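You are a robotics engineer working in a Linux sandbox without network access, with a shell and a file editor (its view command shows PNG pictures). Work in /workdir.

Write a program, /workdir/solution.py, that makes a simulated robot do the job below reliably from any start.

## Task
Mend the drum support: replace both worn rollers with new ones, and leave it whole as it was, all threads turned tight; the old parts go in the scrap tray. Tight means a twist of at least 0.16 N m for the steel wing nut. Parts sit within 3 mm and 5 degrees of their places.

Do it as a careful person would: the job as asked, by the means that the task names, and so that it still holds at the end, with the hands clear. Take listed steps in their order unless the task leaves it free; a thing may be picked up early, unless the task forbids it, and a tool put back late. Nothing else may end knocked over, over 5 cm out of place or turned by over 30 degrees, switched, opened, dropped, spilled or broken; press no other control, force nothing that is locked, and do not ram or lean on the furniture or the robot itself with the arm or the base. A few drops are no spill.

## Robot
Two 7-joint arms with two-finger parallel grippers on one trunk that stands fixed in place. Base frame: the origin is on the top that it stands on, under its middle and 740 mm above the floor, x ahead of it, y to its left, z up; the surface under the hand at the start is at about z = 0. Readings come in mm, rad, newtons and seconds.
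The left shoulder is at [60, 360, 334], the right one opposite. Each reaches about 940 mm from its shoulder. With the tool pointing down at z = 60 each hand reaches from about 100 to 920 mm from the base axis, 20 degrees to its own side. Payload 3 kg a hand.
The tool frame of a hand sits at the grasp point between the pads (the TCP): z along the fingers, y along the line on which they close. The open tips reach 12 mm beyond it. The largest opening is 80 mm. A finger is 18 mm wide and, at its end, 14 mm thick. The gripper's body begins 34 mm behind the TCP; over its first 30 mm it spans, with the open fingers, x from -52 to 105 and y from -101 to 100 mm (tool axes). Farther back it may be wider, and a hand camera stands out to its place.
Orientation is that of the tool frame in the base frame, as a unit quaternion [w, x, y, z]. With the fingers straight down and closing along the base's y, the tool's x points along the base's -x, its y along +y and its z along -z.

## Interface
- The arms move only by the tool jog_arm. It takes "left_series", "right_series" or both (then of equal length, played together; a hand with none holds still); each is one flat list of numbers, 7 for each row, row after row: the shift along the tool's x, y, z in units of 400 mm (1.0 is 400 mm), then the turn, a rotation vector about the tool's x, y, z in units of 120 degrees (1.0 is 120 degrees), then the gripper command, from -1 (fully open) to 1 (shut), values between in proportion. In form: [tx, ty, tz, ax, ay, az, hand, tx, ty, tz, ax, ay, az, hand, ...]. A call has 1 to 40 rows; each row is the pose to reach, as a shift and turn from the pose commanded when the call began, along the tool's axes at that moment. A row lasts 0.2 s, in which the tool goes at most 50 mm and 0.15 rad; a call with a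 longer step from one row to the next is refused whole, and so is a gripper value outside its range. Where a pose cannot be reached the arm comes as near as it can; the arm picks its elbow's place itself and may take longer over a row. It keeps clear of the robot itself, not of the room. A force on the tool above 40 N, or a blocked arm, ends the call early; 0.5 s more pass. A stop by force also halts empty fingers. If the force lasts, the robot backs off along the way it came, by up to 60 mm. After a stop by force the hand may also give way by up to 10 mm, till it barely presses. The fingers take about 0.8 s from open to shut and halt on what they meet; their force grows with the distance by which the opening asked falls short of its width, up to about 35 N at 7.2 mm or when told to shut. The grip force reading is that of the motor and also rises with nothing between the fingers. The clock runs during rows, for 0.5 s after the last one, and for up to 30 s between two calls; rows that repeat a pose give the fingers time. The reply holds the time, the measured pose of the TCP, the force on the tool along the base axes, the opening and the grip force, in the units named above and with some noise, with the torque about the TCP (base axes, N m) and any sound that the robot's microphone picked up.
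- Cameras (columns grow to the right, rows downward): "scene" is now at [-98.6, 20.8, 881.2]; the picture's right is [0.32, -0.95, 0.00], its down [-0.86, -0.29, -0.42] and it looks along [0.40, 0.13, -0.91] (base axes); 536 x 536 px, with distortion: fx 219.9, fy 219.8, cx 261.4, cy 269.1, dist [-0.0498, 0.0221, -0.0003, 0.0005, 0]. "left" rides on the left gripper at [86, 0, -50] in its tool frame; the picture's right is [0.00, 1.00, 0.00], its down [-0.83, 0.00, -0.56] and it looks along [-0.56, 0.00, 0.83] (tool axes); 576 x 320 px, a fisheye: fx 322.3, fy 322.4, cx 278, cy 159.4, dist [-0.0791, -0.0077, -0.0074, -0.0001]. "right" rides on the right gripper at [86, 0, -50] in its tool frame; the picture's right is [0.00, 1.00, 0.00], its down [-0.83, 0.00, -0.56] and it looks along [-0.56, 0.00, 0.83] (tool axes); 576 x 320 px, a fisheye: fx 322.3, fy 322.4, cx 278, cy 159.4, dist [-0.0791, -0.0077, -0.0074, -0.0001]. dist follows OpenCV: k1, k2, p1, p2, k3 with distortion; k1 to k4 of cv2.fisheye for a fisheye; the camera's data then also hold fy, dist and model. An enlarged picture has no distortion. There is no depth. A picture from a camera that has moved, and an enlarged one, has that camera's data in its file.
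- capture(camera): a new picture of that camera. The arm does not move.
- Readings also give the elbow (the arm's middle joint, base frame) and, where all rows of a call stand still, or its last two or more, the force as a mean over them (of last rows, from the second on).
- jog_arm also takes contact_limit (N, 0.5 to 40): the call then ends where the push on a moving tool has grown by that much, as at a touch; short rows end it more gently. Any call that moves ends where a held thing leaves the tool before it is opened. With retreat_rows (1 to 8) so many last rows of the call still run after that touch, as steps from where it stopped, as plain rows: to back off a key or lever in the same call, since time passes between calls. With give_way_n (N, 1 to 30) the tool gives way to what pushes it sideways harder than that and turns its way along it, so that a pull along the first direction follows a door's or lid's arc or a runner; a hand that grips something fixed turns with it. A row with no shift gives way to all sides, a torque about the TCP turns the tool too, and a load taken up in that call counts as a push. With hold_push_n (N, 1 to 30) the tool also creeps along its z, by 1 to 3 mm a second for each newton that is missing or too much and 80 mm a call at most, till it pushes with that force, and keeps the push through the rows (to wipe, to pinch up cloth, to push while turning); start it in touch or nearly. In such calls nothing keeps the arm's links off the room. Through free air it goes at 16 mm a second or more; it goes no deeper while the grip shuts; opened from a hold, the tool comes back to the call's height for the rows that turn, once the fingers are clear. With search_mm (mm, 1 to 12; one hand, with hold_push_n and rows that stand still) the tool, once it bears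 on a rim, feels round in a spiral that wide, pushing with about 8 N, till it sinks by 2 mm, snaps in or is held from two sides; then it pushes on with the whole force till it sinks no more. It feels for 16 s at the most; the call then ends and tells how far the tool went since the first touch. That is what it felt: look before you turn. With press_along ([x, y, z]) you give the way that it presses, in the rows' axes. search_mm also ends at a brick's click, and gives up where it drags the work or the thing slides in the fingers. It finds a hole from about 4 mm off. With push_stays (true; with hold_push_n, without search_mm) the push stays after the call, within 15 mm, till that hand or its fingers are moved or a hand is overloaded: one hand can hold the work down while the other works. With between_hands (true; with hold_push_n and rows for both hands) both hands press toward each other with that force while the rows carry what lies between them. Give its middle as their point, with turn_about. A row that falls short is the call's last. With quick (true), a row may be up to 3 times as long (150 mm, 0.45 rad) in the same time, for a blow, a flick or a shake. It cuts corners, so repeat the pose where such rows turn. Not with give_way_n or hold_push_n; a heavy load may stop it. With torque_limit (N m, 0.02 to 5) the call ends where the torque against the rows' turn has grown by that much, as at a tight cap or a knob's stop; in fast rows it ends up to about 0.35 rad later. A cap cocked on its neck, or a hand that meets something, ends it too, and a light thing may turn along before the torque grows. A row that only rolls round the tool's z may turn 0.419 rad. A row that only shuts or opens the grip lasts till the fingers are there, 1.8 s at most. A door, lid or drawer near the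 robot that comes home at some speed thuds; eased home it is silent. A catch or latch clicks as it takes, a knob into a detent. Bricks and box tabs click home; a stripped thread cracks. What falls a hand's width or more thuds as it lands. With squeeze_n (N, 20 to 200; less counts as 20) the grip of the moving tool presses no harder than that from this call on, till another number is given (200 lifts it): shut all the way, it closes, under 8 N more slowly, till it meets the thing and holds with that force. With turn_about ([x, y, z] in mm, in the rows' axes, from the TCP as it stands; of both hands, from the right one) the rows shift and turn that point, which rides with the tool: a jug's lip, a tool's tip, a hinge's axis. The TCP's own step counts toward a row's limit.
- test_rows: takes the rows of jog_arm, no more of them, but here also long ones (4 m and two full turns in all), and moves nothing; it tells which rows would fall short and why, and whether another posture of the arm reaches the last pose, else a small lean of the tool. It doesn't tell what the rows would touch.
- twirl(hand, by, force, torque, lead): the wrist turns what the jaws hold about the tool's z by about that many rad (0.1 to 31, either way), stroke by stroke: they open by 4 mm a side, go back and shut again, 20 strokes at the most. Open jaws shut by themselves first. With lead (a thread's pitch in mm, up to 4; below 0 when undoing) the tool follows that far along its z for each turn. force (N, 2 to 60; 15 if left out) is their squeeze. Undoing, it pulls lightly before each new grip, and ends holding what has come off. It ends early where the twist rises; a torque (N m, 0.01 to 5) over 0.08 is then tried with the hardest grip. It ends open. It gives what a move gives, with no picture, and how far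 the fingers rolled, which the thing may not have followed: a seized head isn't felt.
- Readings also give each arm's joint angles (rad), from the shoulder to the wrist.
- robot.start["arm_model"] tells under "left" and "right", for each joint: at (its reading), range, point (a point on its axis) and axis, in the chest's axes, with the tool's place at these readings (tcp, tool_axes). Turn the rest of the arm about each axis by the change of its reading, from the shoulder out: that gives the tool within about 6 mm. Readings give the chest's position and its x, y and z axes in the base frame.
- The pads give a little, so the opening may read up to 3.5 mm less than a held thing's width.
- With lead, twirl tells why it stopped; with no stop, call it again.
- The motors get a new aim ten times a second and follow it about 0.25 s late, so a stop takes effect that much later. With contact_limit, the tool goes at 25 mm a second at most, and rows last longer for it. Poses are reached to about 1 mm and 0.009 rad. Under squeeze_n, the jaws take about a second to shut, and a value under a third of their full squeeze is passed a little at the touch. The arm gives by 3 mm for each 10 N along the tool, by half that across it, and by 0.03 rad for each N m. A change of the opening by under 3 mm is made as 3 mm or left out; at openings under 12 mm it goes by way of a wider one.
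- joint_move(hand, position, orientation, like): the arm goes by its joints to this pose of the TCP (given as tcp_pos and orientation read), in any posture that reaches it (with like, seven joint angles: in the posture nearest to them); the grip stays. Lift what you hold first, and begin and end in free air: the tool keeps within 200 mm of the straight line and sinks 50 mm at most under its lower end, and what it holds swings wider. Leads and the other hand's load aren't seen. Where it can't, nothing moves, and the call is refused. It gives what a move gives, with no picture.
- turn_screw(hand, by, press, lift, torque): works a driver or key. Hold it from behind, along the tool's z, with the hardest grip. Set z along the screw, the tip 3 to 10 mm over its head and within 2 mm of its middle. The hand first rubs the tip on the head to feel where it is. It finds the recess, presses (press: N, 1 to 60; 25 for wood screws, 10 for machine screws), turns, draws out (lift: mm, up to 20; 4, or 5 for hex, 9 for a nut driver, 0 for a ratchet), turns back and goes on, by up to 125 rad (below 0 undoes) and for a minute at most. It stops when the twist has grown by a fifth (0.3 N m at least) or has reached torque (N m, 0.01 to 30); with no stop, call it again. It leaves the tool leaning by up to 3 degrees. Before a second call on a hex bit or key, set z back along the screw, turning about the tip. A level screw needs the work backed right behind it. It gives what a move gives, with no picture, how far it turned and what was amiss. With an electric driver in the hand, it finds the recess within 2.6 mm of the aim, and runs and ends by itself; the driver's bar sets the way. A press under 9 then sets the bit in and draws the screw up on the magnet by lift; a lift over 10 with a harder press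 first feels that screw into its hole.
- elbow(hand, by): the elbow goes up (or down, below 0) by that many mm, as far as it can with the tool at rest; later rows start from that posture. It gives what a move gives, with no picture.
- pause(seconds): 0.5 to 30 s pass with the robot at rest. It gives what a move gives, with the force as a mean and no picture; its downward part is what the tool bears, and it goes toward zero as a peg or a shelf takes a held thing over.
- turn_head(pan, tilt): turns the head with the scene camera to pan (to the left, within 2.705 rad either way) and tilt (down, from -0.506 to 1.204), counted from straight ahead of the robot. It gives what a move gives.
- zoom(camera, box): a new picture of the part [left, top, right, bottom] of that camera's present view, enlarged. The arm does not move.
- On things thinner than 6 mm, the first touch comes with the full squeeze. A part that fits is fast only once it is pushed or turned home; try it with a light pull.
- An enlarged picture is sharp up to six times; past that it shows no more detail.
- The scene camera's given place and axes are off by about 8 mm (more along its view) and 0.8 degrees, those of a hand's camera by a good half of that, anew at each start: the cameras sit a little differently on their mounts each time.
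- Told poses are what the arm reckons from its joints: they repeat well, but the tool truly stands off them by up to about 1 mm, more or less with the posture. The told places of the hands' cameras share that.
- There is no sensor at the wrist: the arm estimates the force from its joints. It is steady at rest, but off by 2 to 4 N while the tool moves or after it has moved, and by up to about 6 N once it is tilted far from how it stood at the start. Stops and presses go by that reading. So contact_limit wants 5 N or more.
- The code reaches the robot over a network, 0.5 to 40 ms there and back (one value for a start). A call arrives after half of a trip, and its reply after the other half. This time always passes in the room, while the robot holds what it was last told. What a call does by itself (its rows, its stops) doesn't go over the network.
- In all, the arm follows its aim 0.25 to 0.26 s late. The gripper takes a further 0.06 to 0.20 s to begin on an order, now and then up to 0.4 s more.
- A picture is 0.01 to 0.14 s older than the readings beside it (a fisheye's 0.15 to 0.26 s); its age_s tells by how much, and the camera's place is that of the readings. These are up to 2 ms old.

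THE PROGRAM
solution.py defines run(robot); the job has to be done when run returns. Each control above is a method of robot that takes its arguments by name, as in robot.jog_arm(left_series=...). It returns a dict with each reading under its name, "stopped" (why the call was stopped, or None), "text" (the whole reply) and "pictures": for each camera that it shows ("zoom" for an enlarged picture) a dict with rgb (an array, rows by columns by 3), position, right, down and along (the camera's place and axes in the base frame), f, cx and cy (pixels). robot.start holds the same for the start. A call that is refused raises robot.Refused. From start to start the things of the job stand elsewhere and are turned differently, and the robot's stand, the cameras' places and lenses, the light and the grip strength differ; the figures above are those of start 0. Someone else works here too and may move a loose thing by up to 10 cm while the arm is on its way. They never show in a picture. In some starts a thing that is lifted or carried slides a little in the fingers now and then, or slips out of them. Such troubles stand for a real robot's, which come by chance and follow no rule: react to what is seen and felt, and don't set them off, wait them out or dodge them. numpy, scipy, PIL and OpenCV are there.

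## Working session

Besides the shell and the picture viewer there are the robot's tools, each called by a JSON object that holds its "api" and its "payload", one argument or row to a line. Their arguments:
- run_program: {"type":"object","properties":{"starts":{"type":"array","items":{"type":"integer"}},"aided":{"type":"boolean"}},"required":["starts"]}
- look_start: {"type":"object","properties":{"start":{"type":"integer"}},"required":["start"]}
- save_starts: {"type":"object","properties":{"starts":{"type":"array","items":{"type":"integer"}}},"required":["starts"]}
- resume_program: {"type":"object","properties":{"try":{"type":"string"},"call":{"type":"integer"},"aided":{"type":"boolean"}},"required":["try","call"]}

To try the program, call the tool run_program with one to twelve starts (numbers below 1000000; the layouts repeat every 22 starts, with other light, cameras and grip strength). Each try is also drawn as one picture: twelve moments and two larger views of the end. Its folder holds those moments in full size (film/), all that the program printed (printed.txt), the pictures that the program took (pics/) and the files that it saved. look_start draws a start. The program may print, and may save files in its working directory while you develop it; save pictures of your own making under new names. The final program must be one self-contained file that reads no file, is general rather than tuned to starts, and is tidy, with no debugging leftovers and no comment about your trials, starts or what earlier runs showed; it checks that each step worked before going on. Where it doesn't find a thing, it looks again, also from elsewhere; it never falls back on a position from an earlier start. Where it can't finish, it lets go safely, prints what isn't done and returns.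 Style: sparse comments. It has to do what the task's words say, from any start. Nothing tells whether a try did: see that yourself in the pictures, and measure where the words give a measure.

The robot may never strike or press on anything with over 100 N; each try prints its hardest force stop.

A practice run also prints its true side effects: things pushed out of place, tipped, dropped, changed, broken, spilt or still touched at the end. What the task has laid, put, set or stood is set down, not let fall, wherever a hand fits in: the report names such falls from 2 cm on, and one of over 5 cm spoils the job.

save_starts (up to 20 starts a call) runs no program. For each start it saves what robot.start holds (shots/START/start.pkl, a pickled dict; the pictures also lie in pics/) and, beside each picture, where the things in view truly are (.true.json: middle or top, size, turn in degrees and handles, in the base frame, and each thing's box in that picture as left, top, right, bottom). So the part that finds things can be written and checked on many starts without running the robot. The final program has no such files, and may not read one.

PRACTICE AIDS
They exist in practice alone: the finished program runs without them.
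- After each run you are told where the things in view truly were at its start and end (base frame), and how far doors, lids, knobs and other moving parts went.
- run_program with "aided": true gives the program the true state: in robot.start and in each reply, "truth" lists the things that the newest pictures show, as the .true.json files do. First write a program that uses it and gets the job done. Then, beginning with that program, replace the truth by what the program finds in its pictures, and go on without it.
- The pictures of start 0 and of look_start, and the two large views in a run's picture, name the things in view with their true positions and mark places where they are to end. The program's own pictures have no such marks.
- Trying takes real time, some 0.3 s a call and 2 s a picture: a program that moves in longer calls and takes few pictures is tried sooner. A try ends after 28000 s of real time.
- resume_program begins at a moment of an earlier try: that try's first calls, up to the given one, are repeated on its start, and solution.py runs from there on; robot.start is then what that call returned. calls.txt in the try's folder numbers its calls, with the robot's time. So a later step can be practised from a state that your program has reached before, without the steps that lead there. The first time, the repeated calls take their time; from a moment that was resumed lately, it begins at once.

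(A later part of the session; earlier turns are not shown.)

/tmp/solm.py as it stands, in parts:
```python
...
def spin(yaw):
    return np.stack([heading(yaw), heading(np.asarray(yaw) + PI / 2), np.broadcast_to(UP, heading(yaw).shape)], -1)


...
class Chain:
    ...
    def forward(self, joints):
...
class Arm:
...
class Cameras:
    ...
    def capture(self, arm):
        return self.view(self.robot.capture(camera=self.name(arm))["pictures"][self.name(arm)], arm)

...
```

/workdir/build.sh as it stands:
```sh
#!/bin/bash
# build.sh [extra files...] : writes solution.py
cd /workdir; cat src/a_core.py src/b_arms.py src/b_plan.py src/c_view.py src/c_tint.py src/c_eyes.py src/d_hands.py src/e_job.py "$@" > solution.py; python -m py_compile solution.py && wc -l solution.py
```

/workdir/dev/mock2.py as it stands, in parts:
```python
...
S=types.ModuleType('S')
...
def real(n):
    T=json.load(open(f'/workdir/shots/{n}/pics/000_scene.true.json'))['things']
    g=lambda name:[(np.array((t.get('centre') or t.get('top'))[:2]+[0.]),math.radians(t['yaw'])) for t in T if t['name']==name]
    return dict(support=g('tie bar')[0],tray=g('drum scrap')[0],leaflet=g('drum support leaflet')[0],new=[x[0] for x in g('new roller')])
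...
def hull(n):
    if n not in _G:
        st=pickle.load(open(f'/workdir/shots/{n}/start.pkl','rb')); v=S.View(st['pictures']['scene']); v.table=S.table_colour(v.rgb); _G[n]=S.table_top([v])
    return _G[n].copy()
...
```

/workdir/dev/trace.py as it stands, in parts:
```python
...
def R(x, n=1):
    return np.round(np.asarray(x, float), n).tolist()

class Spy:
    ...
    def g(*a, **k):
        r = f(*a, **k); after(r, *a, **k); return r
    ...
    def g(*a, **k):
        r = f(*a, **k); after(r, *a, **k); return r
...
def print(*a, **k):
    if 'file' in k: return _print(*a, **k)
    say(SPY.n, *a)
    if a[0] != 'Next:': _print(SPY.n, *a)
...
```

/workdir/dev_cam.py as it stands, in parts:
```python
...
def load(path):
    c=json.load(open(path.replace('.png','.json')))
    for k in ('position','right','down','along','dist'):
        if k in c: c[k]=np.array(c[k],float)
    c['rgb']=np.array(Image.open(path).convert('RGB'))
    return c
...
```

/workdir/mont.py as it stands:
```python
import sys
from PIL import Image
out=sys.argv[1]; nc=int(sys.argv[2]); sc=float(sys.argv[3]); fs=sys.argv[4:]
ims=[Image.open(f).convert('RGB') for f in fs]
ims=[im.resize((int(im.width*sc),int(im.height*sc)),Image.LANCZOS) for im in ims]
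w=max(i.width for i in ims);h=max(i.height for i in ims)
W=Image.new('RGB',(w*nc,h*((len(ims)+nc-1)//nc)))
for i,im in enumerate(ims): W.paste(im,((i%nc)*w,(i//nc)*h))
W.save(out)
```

View /workdir/runs/054_start39/film.png

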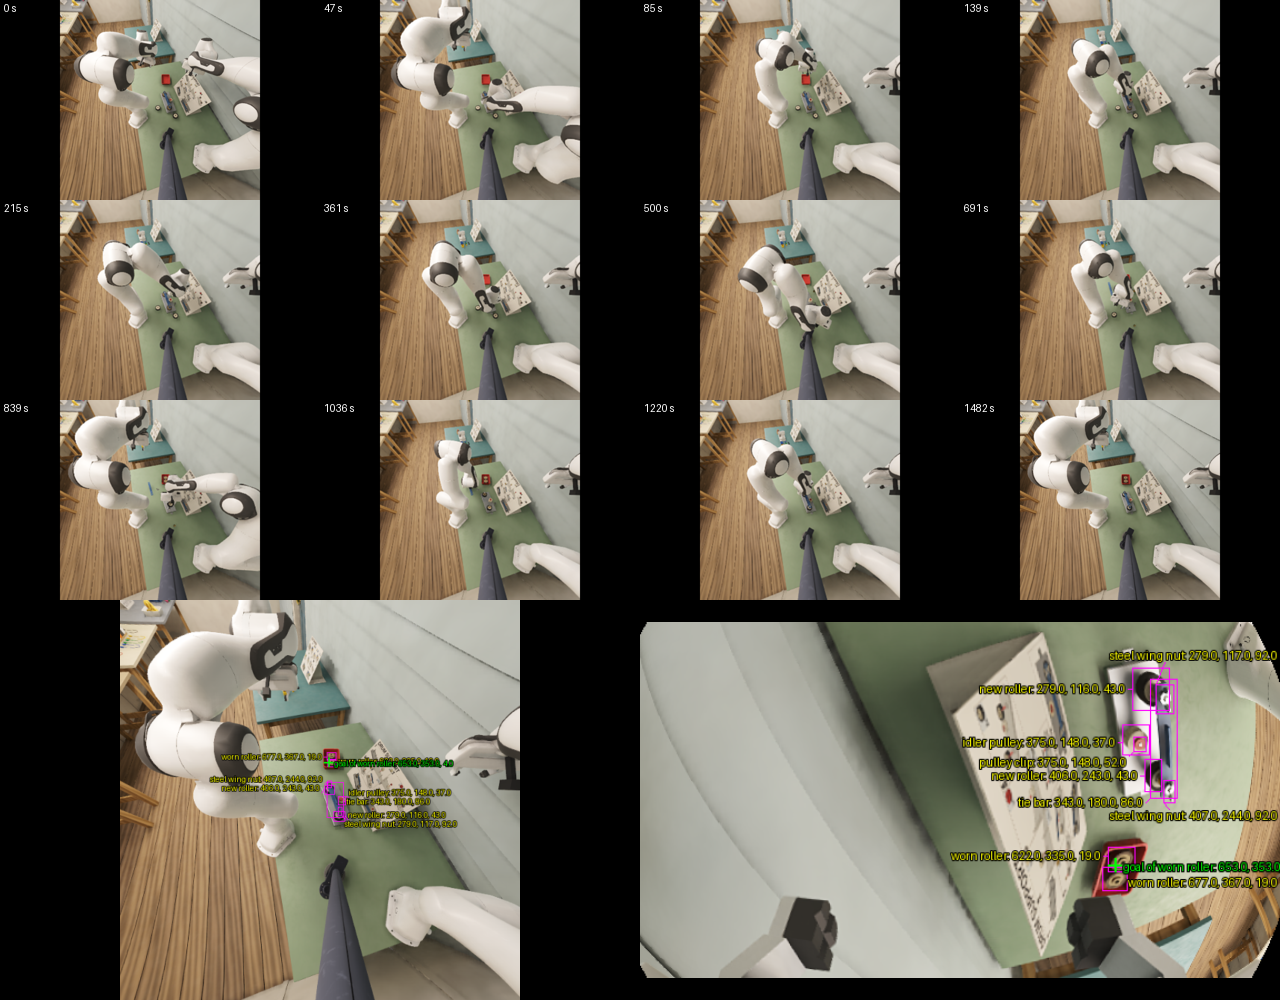

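```bash
cd /workdir; cat > dev/e20.py <<'EOF'

def experiment(robot):
    for name in ('left', 'right'):
        arm = Arm(robot, name)
        print(name, 'pose', R(arm.pose, 2), 'joints', R(arm.joints, 2), 'elbow', robot.start[name + '_elbow'], 'pivots', R(arm.chain.forward(arm.joints[None])[2][0], 0))
    for pan, tilt in ((-1.0, 0.9), (-2.0, 0.9), (1.8, 0.9)):
        robot.turn_head(pan=pan, tilt=tilt); robot.capture(camera='scene')
EOF
./build.sh dev/trace.py dev/e20.py; grep -l "swing 483 left" runs/054*/trace.txt; f=$(grep -l "swing 483 left" runs/054*/trace.txt); grep -v "examine" $f | awk '{n=$2; if ($1 ~ /^[0-9]+$/) n=$1; if (n+0>=440 && n+0<=720) print}' | cut -c1-170 | grep -v "  test" | head -70; sed -n 468,486p $(dirname $f)/calls.txt
```

```text
2376 solution.py
runs/054_start29/trace.txt
  closed 445 left [424.8, 501.25, 32.6, -0.42, -0.35] 56.1
  swing 448 left 104 -> 30 elbow [120.0, 347.0, 655.0] pose [424.9, 501.4, 143.1, -6.7, -0.3] j [2.1, 0.1, -2.3, 2.8, 1.1, 0.4, -1.7]
  swing 450 left 30 -> 100 elbow [199.0, 476.0, 606.0] pose [426.6, 494.5, 134.9, -0.7, 0.8] j [2.1, -0.4, -2.2, 2.3, -0.8, 1.4, -0.2]
  swing 451 left 100 -> 34 elbow [206.0, 412.0, 622.0] pose [426.7, 494.3, 135.2, -0.7, 0.8] j [2.6, -0.3, -2.7, 2.4, -0.7, 1.3, -0.3]
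  swing 453 left 34 -> 97 elbow [247.0, 481.0, 573.0] pose [426.2, 494.3, 59.8, -0.7, 0.8] j [2.3, -0.5, -2.5, 2.3, -0.9, 1.3, -0.1]
  lower 454 0.2
  inspect 476 True [432.1, 491.3, 15.0] tilt 0 err [-0.9, 1.3, 0.0] true tilt 0 post None
476 Next: take off the worn roller
  swing 483 left 18 -> 261 elbow [-67.0, 157.0, 556.0] pose [358.6, 258.8, 160.0, -1.6, 0.5] j [2.5, 0.8, -1.7, 2.8, 0.5, 0.8, -1.5]
  swing 484 left 261 -> 103 elbow [11.0, 270.0, 644.0] pose [358.8, 258.9, 159.9, -1.6, 0.5] j [2.8, 0.4, -2.2, 2.9, -0.2, 0.7, -1.0]
  swing 487 left 41 -> 118 elbow [35.0, 180.0, 606.0] pose [278.7, 115.4, 74.5, -1.7, 0.7] j [2.1, 0.4, -1.0, 2.6, -0.1, 0.8, -0.6]
  closed 489 left [278.76, 115.32, 51.0, -1.73, 0.66] 56.8
  swing 490 left 137 -> 43 elbow [71.0, 258.0, 644.0] pose [278.9, 115.0, 135.2, -1.7, 0.7] j [2.4, 0.1, -1.3, 2.6, -0.3, 1.0, -0.5]
  swing 493 left 44 -> 108 elbow [57.0, 246.0, 640.0] pose [273.0, 207.7, 134.8, 0.4, 0.7] j [2.3, 0.4, -1.9, 2.8, 0.8, 1.2, 0.1]
  swing 494 left 108 -> 43 elbow [81.0, 306.0, 656.0] pose [272.9, 207.7, 134.6, 0.4, 0.7] j [2.8, 0.2, -2.4, 2.8, 0.6, 1.1, 0.2]
  CORNER 495 worn roller support [271.0, 207.0, 22.0]
498 Setback: cornered
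498 Next: find the worn roller
  swing 505 left 120 -> 228 elbow [-130.0, 230.0, 566.0] pose [314.0, 194.7, 200.0, -3.4, -0.0] j [2.9, 0.9, -2.1, 2.9, 0.9, 1.0, -3.5]
  swing 510 left 228 -> 383 elbow [-192.0, 171.0, 421.0] pose [287.3, 163.1, 199.9, -1.5, 0.0] j [2.7, 1.4, -1.9, 2.9, 1.2, 1.5, -1.6]
  swing 511 left 383 -> 307 elbow [-179.0, 210.0, 499.0] pose [287.7, 163.1, 200.3, -1.5, 0.0] j [2.9, 1.1, -2.0, 2.9, 1.1, 1.2, -1.5]
  swing 512 left 307 -> 413 elbow [-215.0, 191.0, 385.0] pose [260.3, 132.8, 199.7, 0.5, -0.0] j [2.8, 1.5, -1.9, 2.9, 1.3, 1.6, 0.5]
  swing 517 left 402 -> 336 elbow [-175.0, 177.0, 469.0] pose [300.5, 183.1, 200.2, -0.7, -0.0] j [2.7, 1.2, -1.9, 2.9, 1.1, 1.3, -0.9]
  swing 518 left 336 -> 270 elbow [-158.0, 217.0, 530.0] pose [300.7, 183.1, 200.2, -0.7, -0.0] j [2.8, 1.0, -2.0, 2.9, 1.0, 1.1, -0.8]
  swing 520 left 260 -> 171 elbow [-87.0, 246.0, 602.0] pose [340.5, 233.0, 200.0, -1.9, 0.0] j [2.8, 0.7, -2.3, 2.9, 0.7, 0.9, -2.0]
  swing 529 left 145 -> 266 elbow [-99.0, 177.0, 553.0] pose [317.8, 169.6, 134.8, -0.7, 0.0] j [2.6, 0.8, -1.7, 2.9, 1.2, 0.9, -0.9]
  swing 530 left 266 -> 146 elbow [-28.0, 249.0, 628.0] pose [317.5, 169.7, 134.5, -0.7, 0.0] j [2.8, 0.5, -2.0, 2.9, 0.9, 0.6, -0.6]
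  swing 531 left 146 -> 273 elbow [-104.0, 175.0, 547.0] pose [317.6, 169.3, 135.4, 0.9, 0.0] j [2.6, 0.9, -1.7, 2.9, 1.2, 0.9, 0.7]
  swing 532 left 273 -> 148 elbow [-30.0, 248.0, 627.0] pose [317.3, 169.8, 135.1, 0.9, 0.0] j [2.8, 0.5, -2.0, 2.9, 0.9, 0.6, 0.9]
  swing 542 left 136 -> 202 elbow [-69.0, 217.0, 598.0] pose [309.0, 152.9, 134.8, -1.3, 0.0] j [2.7, 0.6, -1.8, 2.9, 1.0, 0.7, -1.3]
  inspect 546 True [270.7, 207.5, 15.0] tilt 0 err [-0.3, 0.5, 0.0] true tilt 0 post None
546 Next: put the worn roller in the scrap tray
  swing 550 left 117 -> 56 elbow [43.0, 306.0, 656.0] pose [366.6, 313.9, 135.2, -3.2, -0.0] j [2.8, 0.3, -2.6, 3.0, 0.4, 0.4, -3.3]
  spot 553 True 0.7 0.93 [432.3, 491.3, 15.0] tilt 0 err [-0.7, 1.3, 0.0] true tilt 0
  spot 555 True 0.7 0.89 [432.3, 491.1, 15.0] tilt 0 err [-0.7, 1.1, 0.0] true tilt 0
  closed 558 left [432.34, 491.13, 23.0, -2.91, 0.0] 56.8
  tray 564 True 0.66 [599.9, 336.1] 46.3
  tray 569 True 0.64 [600.1, 335.8] 46.3
  held 570 0.64 [-0.2, 0.2, -0.6] [575.9, 310.8, 126.4] tilt 0 err [-0.1, -0.2, 0.4] true tilt 0
  lower 572 0.4
575 Next: put the worn roller in the scrap tray
  spot 584 True 0.74 0.81 [271.1, 205.7, 15.0] tilt 0 err [0.1, -1.3, 0.0] true tilt 0
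  spot 586 True 0.8 0.68 [270.9, 206.0, 15.0] tilt 0 err [-0.1, -1.0, 0.0] true tilt 0
  closed 589 right [270.87, 205.96, 23.0, 2.2, 0.0] 56.8
  lower 596 0.6
599 Next: put the worn roller in the scrap tray
  swing 605 left 34 -> 109 elbow [-79.0, 336.0, 629.0] pose [321.3, 144.5, 256.2, 0.5, -0.0] j [0.2, -0.6, 0.6, 2.8, 0.4, 0.9, 0.9]
  swing 606 left 109 -> 36 elbow [-37.0, 393.0, 644.0] pose [321.3, 144.7, 255.9, 0.5, -0.0] j [0.5, -0.6, 0.2, 2.8, 0.1, 0.9, 1.1]
  spot 609 True 0.71 0.97 [279.7, -62.8, 15.0] tilt 0 err [-0.3, 1.2, 0.0] true tilt 0
  spot 611 True 0.75 0.96 [279.5, -62.9, 15.0] tilt 0 err [-0.5, 1.1, 0.0] true tilt 0
  closed 614 left [279.46, -62.92, 23.0, 0.5, 0.0] 55.4
  tray 620 True 0.63 [599.9, 335.6] 46.4
  held 621 0.66 [-0.6, 0.2, -1.9] [620.5, 357.4, 125.0] tilt 0 err [-2.5, 1.4, 1.0] true tilt 1
  lower 623 0.6
626 Next: fit the new roller
  spot 631 True 0.7 0.9 [184.4, -37.3, 15.0] tilt 0 err [-0.6, 0.7, 0.0] true tilt 0
  spot 633 True 0.73 0.88 [184.1, -37.1, 15.0] tilt 0 err [-0.9, 0.9, 0.0] true tilt 0
  closed 636 left [186.09, -36.89, 23.0, 0.11, 0.66] 57.4
  held 643 0.72 [-1.6, 0.1, -0.1] [406.5, 244.8, 126.9] tilt 0 err [-1.5, 0.8, 0.9] true tilt 1
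  lower 647 0.8
650 Next: fit the new roller
  spot 655 True 0.72 0.88 [132.5, 59.5, 15.0] tilt 0 err [-0.5, 0.5, 0.0] true tilt 0
  spot 657 True 0.73 0.84 [132.2, 59.8, 15.0] tilt 0 err [-0.8, 0.8, 0.0] true tilt 0
  closed 660 left [134.21, 59.54, 23.0, -0.16, 0.66] 57.1
  held 666 0.68 [-2.4, -0.3, -0.1] [278.7, 117.3, 126.9] tilt 0 err [-1.3, 0.3, -0.1] true tilt 0
  lower 670 -0.1
673 Next: fit the sleeve
  spot 677 True 0.67 0.98 [439.7, 383.8, 9.0] tilt 0 err [-0.3, 0.8, 0.0] true tilt 0
  spot 679 True 0.72 0.98 [439.2, 384.1, 9.0] tilt 0 err [-0.8, 1.1, 0.0] true tilt 0
  closed 682 left [439.2, 384.14, 15.0, -0.81, 0.0] 20.1
468 737.3 s elbow
469 737.3 s zoom
470 738.3 s elbow
471 738.3 s test_rows
472 742.8 s jog_arm
473 743.7 s elbow
474 748.2 s jog_arm
475 749.0 s elbow
476 749.0 s zoom
477 751.0 s elbow
478 751.1 s test_rows
479 751.2 s test_rows
480 751.3 s test_rows
481 751.3 s test_rows
482 751.4 s test_rows
483 754.3 s jog_arm
484 755.9 s elbow
485 757.8 s jog_arm
486 758.8 s elbow
```

{"api": "resume_program", "payload": {
  "try": "054_start39",
  "call": 534,
  "aided": true
}}

```text
start 39: the program ran to its end; ended at 768 s after 6 calls; force stops 0; side effects: pressed on porch walls with the arm or base; picture: runs/055_start39/film.png
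truly, at the start (base frame, mm): new roller middle [224.0, 232.0, 15.0], turned -91.0 degrees; spacer sleeve middle [407.0, 244.0, 67.0], turned -135.0 degrees; new roller middle [238.0, 18.0, 15.0], turned -45.0 degrees; spacer sleeve middle [279.0, 117.0, 67.0], turned -135.0 degrees; tie bar middle [343.0, 180.0, 86.0], turned -135.0 degrees; idler pulley middle [375.0, 148.0, 37.0], turned -135.0 degrees; steel wing nut middle [407.0, 244.0, 92.0], turned -135.0 degrees; steel wing nut middle [279.0, 117.0, 92.0], turned -135.0 degrees; pulley clip middle [375.0, 148.0, 52.0], turned -135.0 degrees; worn roller middle [407.0, 244.0, 43.0], turned -135.0 degrees; worn roller middle [279.0, 117.0, 43.0], turned -135.0 degrees; drum scrap top [652.0, 353.0, 4.0], turned -151.0 degrees; drum support leaflet middle [519.0, -9.0, 133.0], turned -135.0 degrees; scrap tray middle [652.0, 353.0, 18.0], turned -151.0 degrees
truly, at the end (base frame, mm): new roller middle [132.0, 227.0, 15.0], turned -96.0 degrees; spacer sleeve middle [536.0, 170.0, 9.0], turned -26.0 degrees; new roller middle [406.0, 243.0, 43.0], turned -41.0 degrees; spacer sleeve middle [137.0, -16.0, 9.0], turned -142.0 degrees; tie bar middle [426.0, 465.0, 10.0], turned -135.0 degrees; idler pulley middle [375.0, 148.0, 37.0], turned -135.0 degrees; steel wing nut middle [380.0, 85.0, 11.0], turned -4.0 degrees; steel wing nut middle [455.0, 369.0, 11.0], turned -84.0 degrees; pulley clip middle [375.0, 148.0, 52.0], turned -135.0 degrees; worn roller middle [622.0, 335.0, 19.0], turned -80.0 degrees; worn roller middle [677.0, 367.0, 19.0], turned -172.0 degrees; drum scrap top [653.0, 353.0, 4.0], turned -151.0 degrees
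0 left pose [423.6, 544.1, 499.5, 0.47, -0.0] joints [-0.32, -0.48, -0.11, 2.12, -0.05, 1.49, 0.05] elbow [-10.9, 346.0, 652.8] pivots [[60.0, 360.0, 334.0], [60.0, 360.0, 334.0], [-77.0, 314.0, 615.0], [-11.0, 346.0, 652.0], [343.0, 508.0, 707.0], [343.0, 508.0, 707.0], [423.0, 544.0, 600.0]]
0 right pose [180.6, -183.0, 419.1, 0.67, -0.0] joints [0.89, -1.16, 0.05, 2.71, 0.04, 1.59, 0.24] elbow [-105.0, -557.3, 535.0] pivots [[60.0, -360.0, 334.0], [60.0, -360.0, 334.0], [-122.0, -586.0, 460.0], [-105.0, -557.0, 535.0], [126.0, -253.0, 626.0], [126.0, -253.0, 626.0], [180.0, -183.0, 519.0]]
```

```bash
cd /workdir; ls runs/055_start39/pics; python mont.py /tmp/m.png 3 1 $(ls runs/055_start39/pics/*scene.png | tail -3); grep -n "def table_top" -A32 src/c_tint.py; python - <<'EOF'
import sys; sys.path.insert(0,'/workdir/dev')
from mock2 import *
for n in range(22):
    L=real(n); g=hull(n); c,y=L['support']; Rm=S.spin(y)
    P=(g[:,:3]*(1,1,0)-c)@Rm
    st=pickle.load(open(f'/workdir/shots/{n}/start.pkl','rb'))
    sh=[((np.array([60,s*360,0])-c)@Rm)[:2].round().tolist() for s in (1,-1)]
    print(n,c[:2].round(),round(math.degrees(y)),'table',P.min(0)[:2].round(),P.max(0)[:2].round(),'shoulders',sh,'j2',st['left_joint angles'][1],st['right_joint angles'][1],'tcp',st['left_tcp_pos'],st['right_tcp_pos'])
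EOF
```

```text
588_scene.json
588_scene.png
590_scene.json
590_scene.png
592_scene.json
592_scene.png
93:def table_top(views):
94-    """Rows of x, y, bare radius and distance from the table's edge, for places on the table."""
95-    xs, ys = np.arange(-200, 900, 4.0), np.arange(-800, 800, 4.0)
96-    plane = grid(xs, ys, [0]).reshape(len(xs), len(ys), 3)
97-    bare = (cv2.GaussianBlur(tint_at(views, "table", plane), (0, 0), 1) > 0.5).astype(np.uint8)
98-    count, labels, sizes, _ = cv2.connectedComponentsWithStats(cv2.morphologyEx(bare, cv2.MORPH_OPEN, np.ones((5, 5))))
99-    if count < 2:
100-        raise Trouble("the table is not to be seen")
101-    bare = (labels == 1 + sizes[1:, 4].argmax()).astype(np.uint8)
102-    hull = cv2.fillConvexPoly(np.zeros_like(bare), cv2.convexHull(cv2.findNonZero(bare)), 1)
103-    hull[[0, -1]] = hull[:, [0, -1]] = 0
104-    rooms = [4 * cv2.distanceTransform(mask, cv2.DIST_L2, 5) for mask in (bare, hull)]
105-    ground = np.dstack([plane[..., :2], *rooms])[::4, ::4].reshape(-1, 4)
106-    return ground[ground[:, 3] > 0]
107-
108-
109-def evidence(view, kind, known):
110-    """Where the picture has the tint of that kind, leaving out the known things, each given by its points."""
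111-    image = tint(view, kind.tint).copy()
112-    if kind.tint == "steel":
113-        xx, xy, yy = np.moveaxis(cv2.GaussianBlur(view.gradients(0.7), (0, 0), 4), -1, 0)
114-        corners = np.sqrt(np.maximum((xx + yy) / 2 - np.hypot((xx - yy) / 2, xy), 0))
115-        image *= corners / (corners + 0.05)
116-    for points in known:
117-        if ((points - view.position) @ view.axes[:, 2]).min() > 20:
118-            hull = cv2.convexHull(view.project(points).clip(-2000, 2000).round().astype(np.int32))
119-            cv2.fillConvexPoly(image, hull, 0)
120-            cv2.polylines(image, [hull], True, 0, 4)
121-    return image
122-
123-
124-def tinted(views, kind, axes, place, solids):
125-    """The share of a part in that pose that shows the tint of its kind."""
0 [343. 180.] -135 table [-677. -370.] [704. 490.] shoulders [[73.0, -327.0], [582.0, 182.0]] j2 -0.41 0.176 tcp [445.2, 502.8, 326.9] [537.6, 3.8, 309.6]
1 [343. 180.] -135 table [-677. -370.] [704. 490.] shoulders [[73.0, -327.0], [582.0, 182.0]] j2 -0.405 0.323 tcp [446.7, 502.5, 324.8] [556.8, 63.0, 329.3]
2 [343. 180.] -135 table [-711. -381.] [681. 479.] shoulders [[73.0, -327.0], [582.0, 182.0]] j2 -0.225 0.323 tcp [506.8, 470.5, 302.3] [622.9, -30.2, 325.2]
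3 [343. 180.] -135 table [-711. -381.] [704. 501.] shoulders [[73.0, -327.0], [582.0, 182.0]] j2 -0.564 0.307 tcp [406.0, 513.4, 388.6] [579.0, 24.3, 320.6]
4 [378. 216.] -135 table [-683. -414.] [709. 434.] shoulders [[123.0, -327.0], [632.0, 182.0]] j2 -0.618 0.394 tcp [402.5, 479.4, 388.1] [550.5, 104.6, 337.8]
5 [343. 180.] -135 table [-665. -359.] [692. 490.] shoulders [[73.0, -327.0], [582.0, 182.0]] j2 -0.895 0.185 tcp [315.2, 486.9, 360.5] [534.1, 4.5, 294.2]
6 [378. 216.] -135 table [-649. -380.] [709. 479.] shoulders [[123.0, -327.0], [632.0, 182.0]] j2 -0.435 0.382 tcp [449.4, 463.8, 328.3] [552.2, 93.0, 320.6]
7 [343. 180.] -135 table [-688. -381.] [704. 490.] shoulders [[73.0, -327.0], [582.0, 182.0]] j2 -0.382 0.215 tcp [449.3, 499.5, 310.3] [553.1, 14.8, 335.7]
8 [343. 180.] -135 table [-688. -370.] [692. 490.] shoulders [[73.0, -327.0], [582.0, 182.0]] j2 -0.539 0.309 tcp [398.3, 541.0, 375.8] [590.6, -6.1, 286.4]
9 [343. 180.] -135 table [-688. -370.] [692. 501.] shoulders [[73.0, -327.0], [582.0, 182.0]] j2 -0.38 0.216 tcp [457.0, 492.6, 322.6] [561.5, 12.8, 360.8]
10 [343. 180.] -135 table [-688. -381.] [715. 479.] shoulders [[73.0, -327.0], [582.0, 182.0]] j2 -0.433 0.284 tcp [449.3, 499.3, 363.4] [557.3, 51.3, 359.7]
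11 [343. 180.] -135 table [-699. -381.] [692. 479.] shoulders [[73.0, -327.0], [582.0, 182.0]] j2 -0.559 0.504 tcp [421.2, 475.7, 382.0] [602.4, 77.1, 281.3]
12 [ 385. -223.] -45 table [-707. -380.] [673. 491.] shoulders [[-642.0, 182.0], [-133.0, -327.0]] j2 0.367 -0.398 tcp [539.4, -108.6, 373.0] [432.8, -513.8, 296.5]
13 [343. 180.] -135 table [-722. -381.] [681. 490.] shoulders [[73.0, -327.0], [582.0, 182.0]] j2 -0.571 0.066 tcp [384.0, 515.4, 312.4] [485.0, -5.7, 285.1]
14 [315. 270.] -90 table [-514. -371.] [702. 461.] shoulders [[-90.0, -255.0], [630.0, -255.0]] j2 -0.597 0.337 tcp [413.2, 467.3, 388.6] [553.7, 73.2, 329.0]
15 [343. 180.] -135 table [-722. -381.] [704. 479.] shoulders [[73.0, -327.0], [582.0, 182.0]] j2 -0.422 0.229 tcp [441.1, 506.9, 330.0] [531.1, 27.2, 284.5]
16 [343. 180.] -135 table [-688. -392.] [704. 467.] shoulders [[73.0, -327.0], [582.0, 182.0]] j2 -0.422 0.424 tcp [455.1, 494.1, 363.9] [580.5, 69.9, 288.7]
17 [343. 180.] -135 table [-733. -381.] [681. 501.] shoulders [[73.0, -327.0], [582.0, 182.0]] j2 -0.494 0.295 tcp [400.7, 568.3, 388.5] [577.9, 11.6, 302.0]
18 [343. 180.] -135 table [-688. -370.] [704. 479.] shoulders [[73.0, -327.0], [582.0, 182.0]] j2 -0.51 0.176 tcp [441.7, 459.0, 388.2] [548.0, 8.7, 357.4]
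19 [343. 180.] -135 table [-677. -392.] [692. 456.] shoulders [[73.0, -327.0], [582.0, 182.0]] j2 -0.826 0.506 tcp [342.5, 470.7, 371.6] [659.9, 0.7, 294.4]
20 [343. 180.] -135 table [-699. -370.] [670. 479.] shoulders [[73.0, -327.0], [582.0, 182.0]] j2 -0.817 0.351 tcp [344.8, 496.2, 287.6] [554.3, 72.5, 309.7]
21 [ 385. -223.] -45 table [-707. -369.] [673. 491.] shoulders [[-642.0, 182.0], [-133.0, -327.0]] j2 0.12 -0.895 tcp [481.0, -64.4, 385.8] [316.6, -482.8, 357.0]
```

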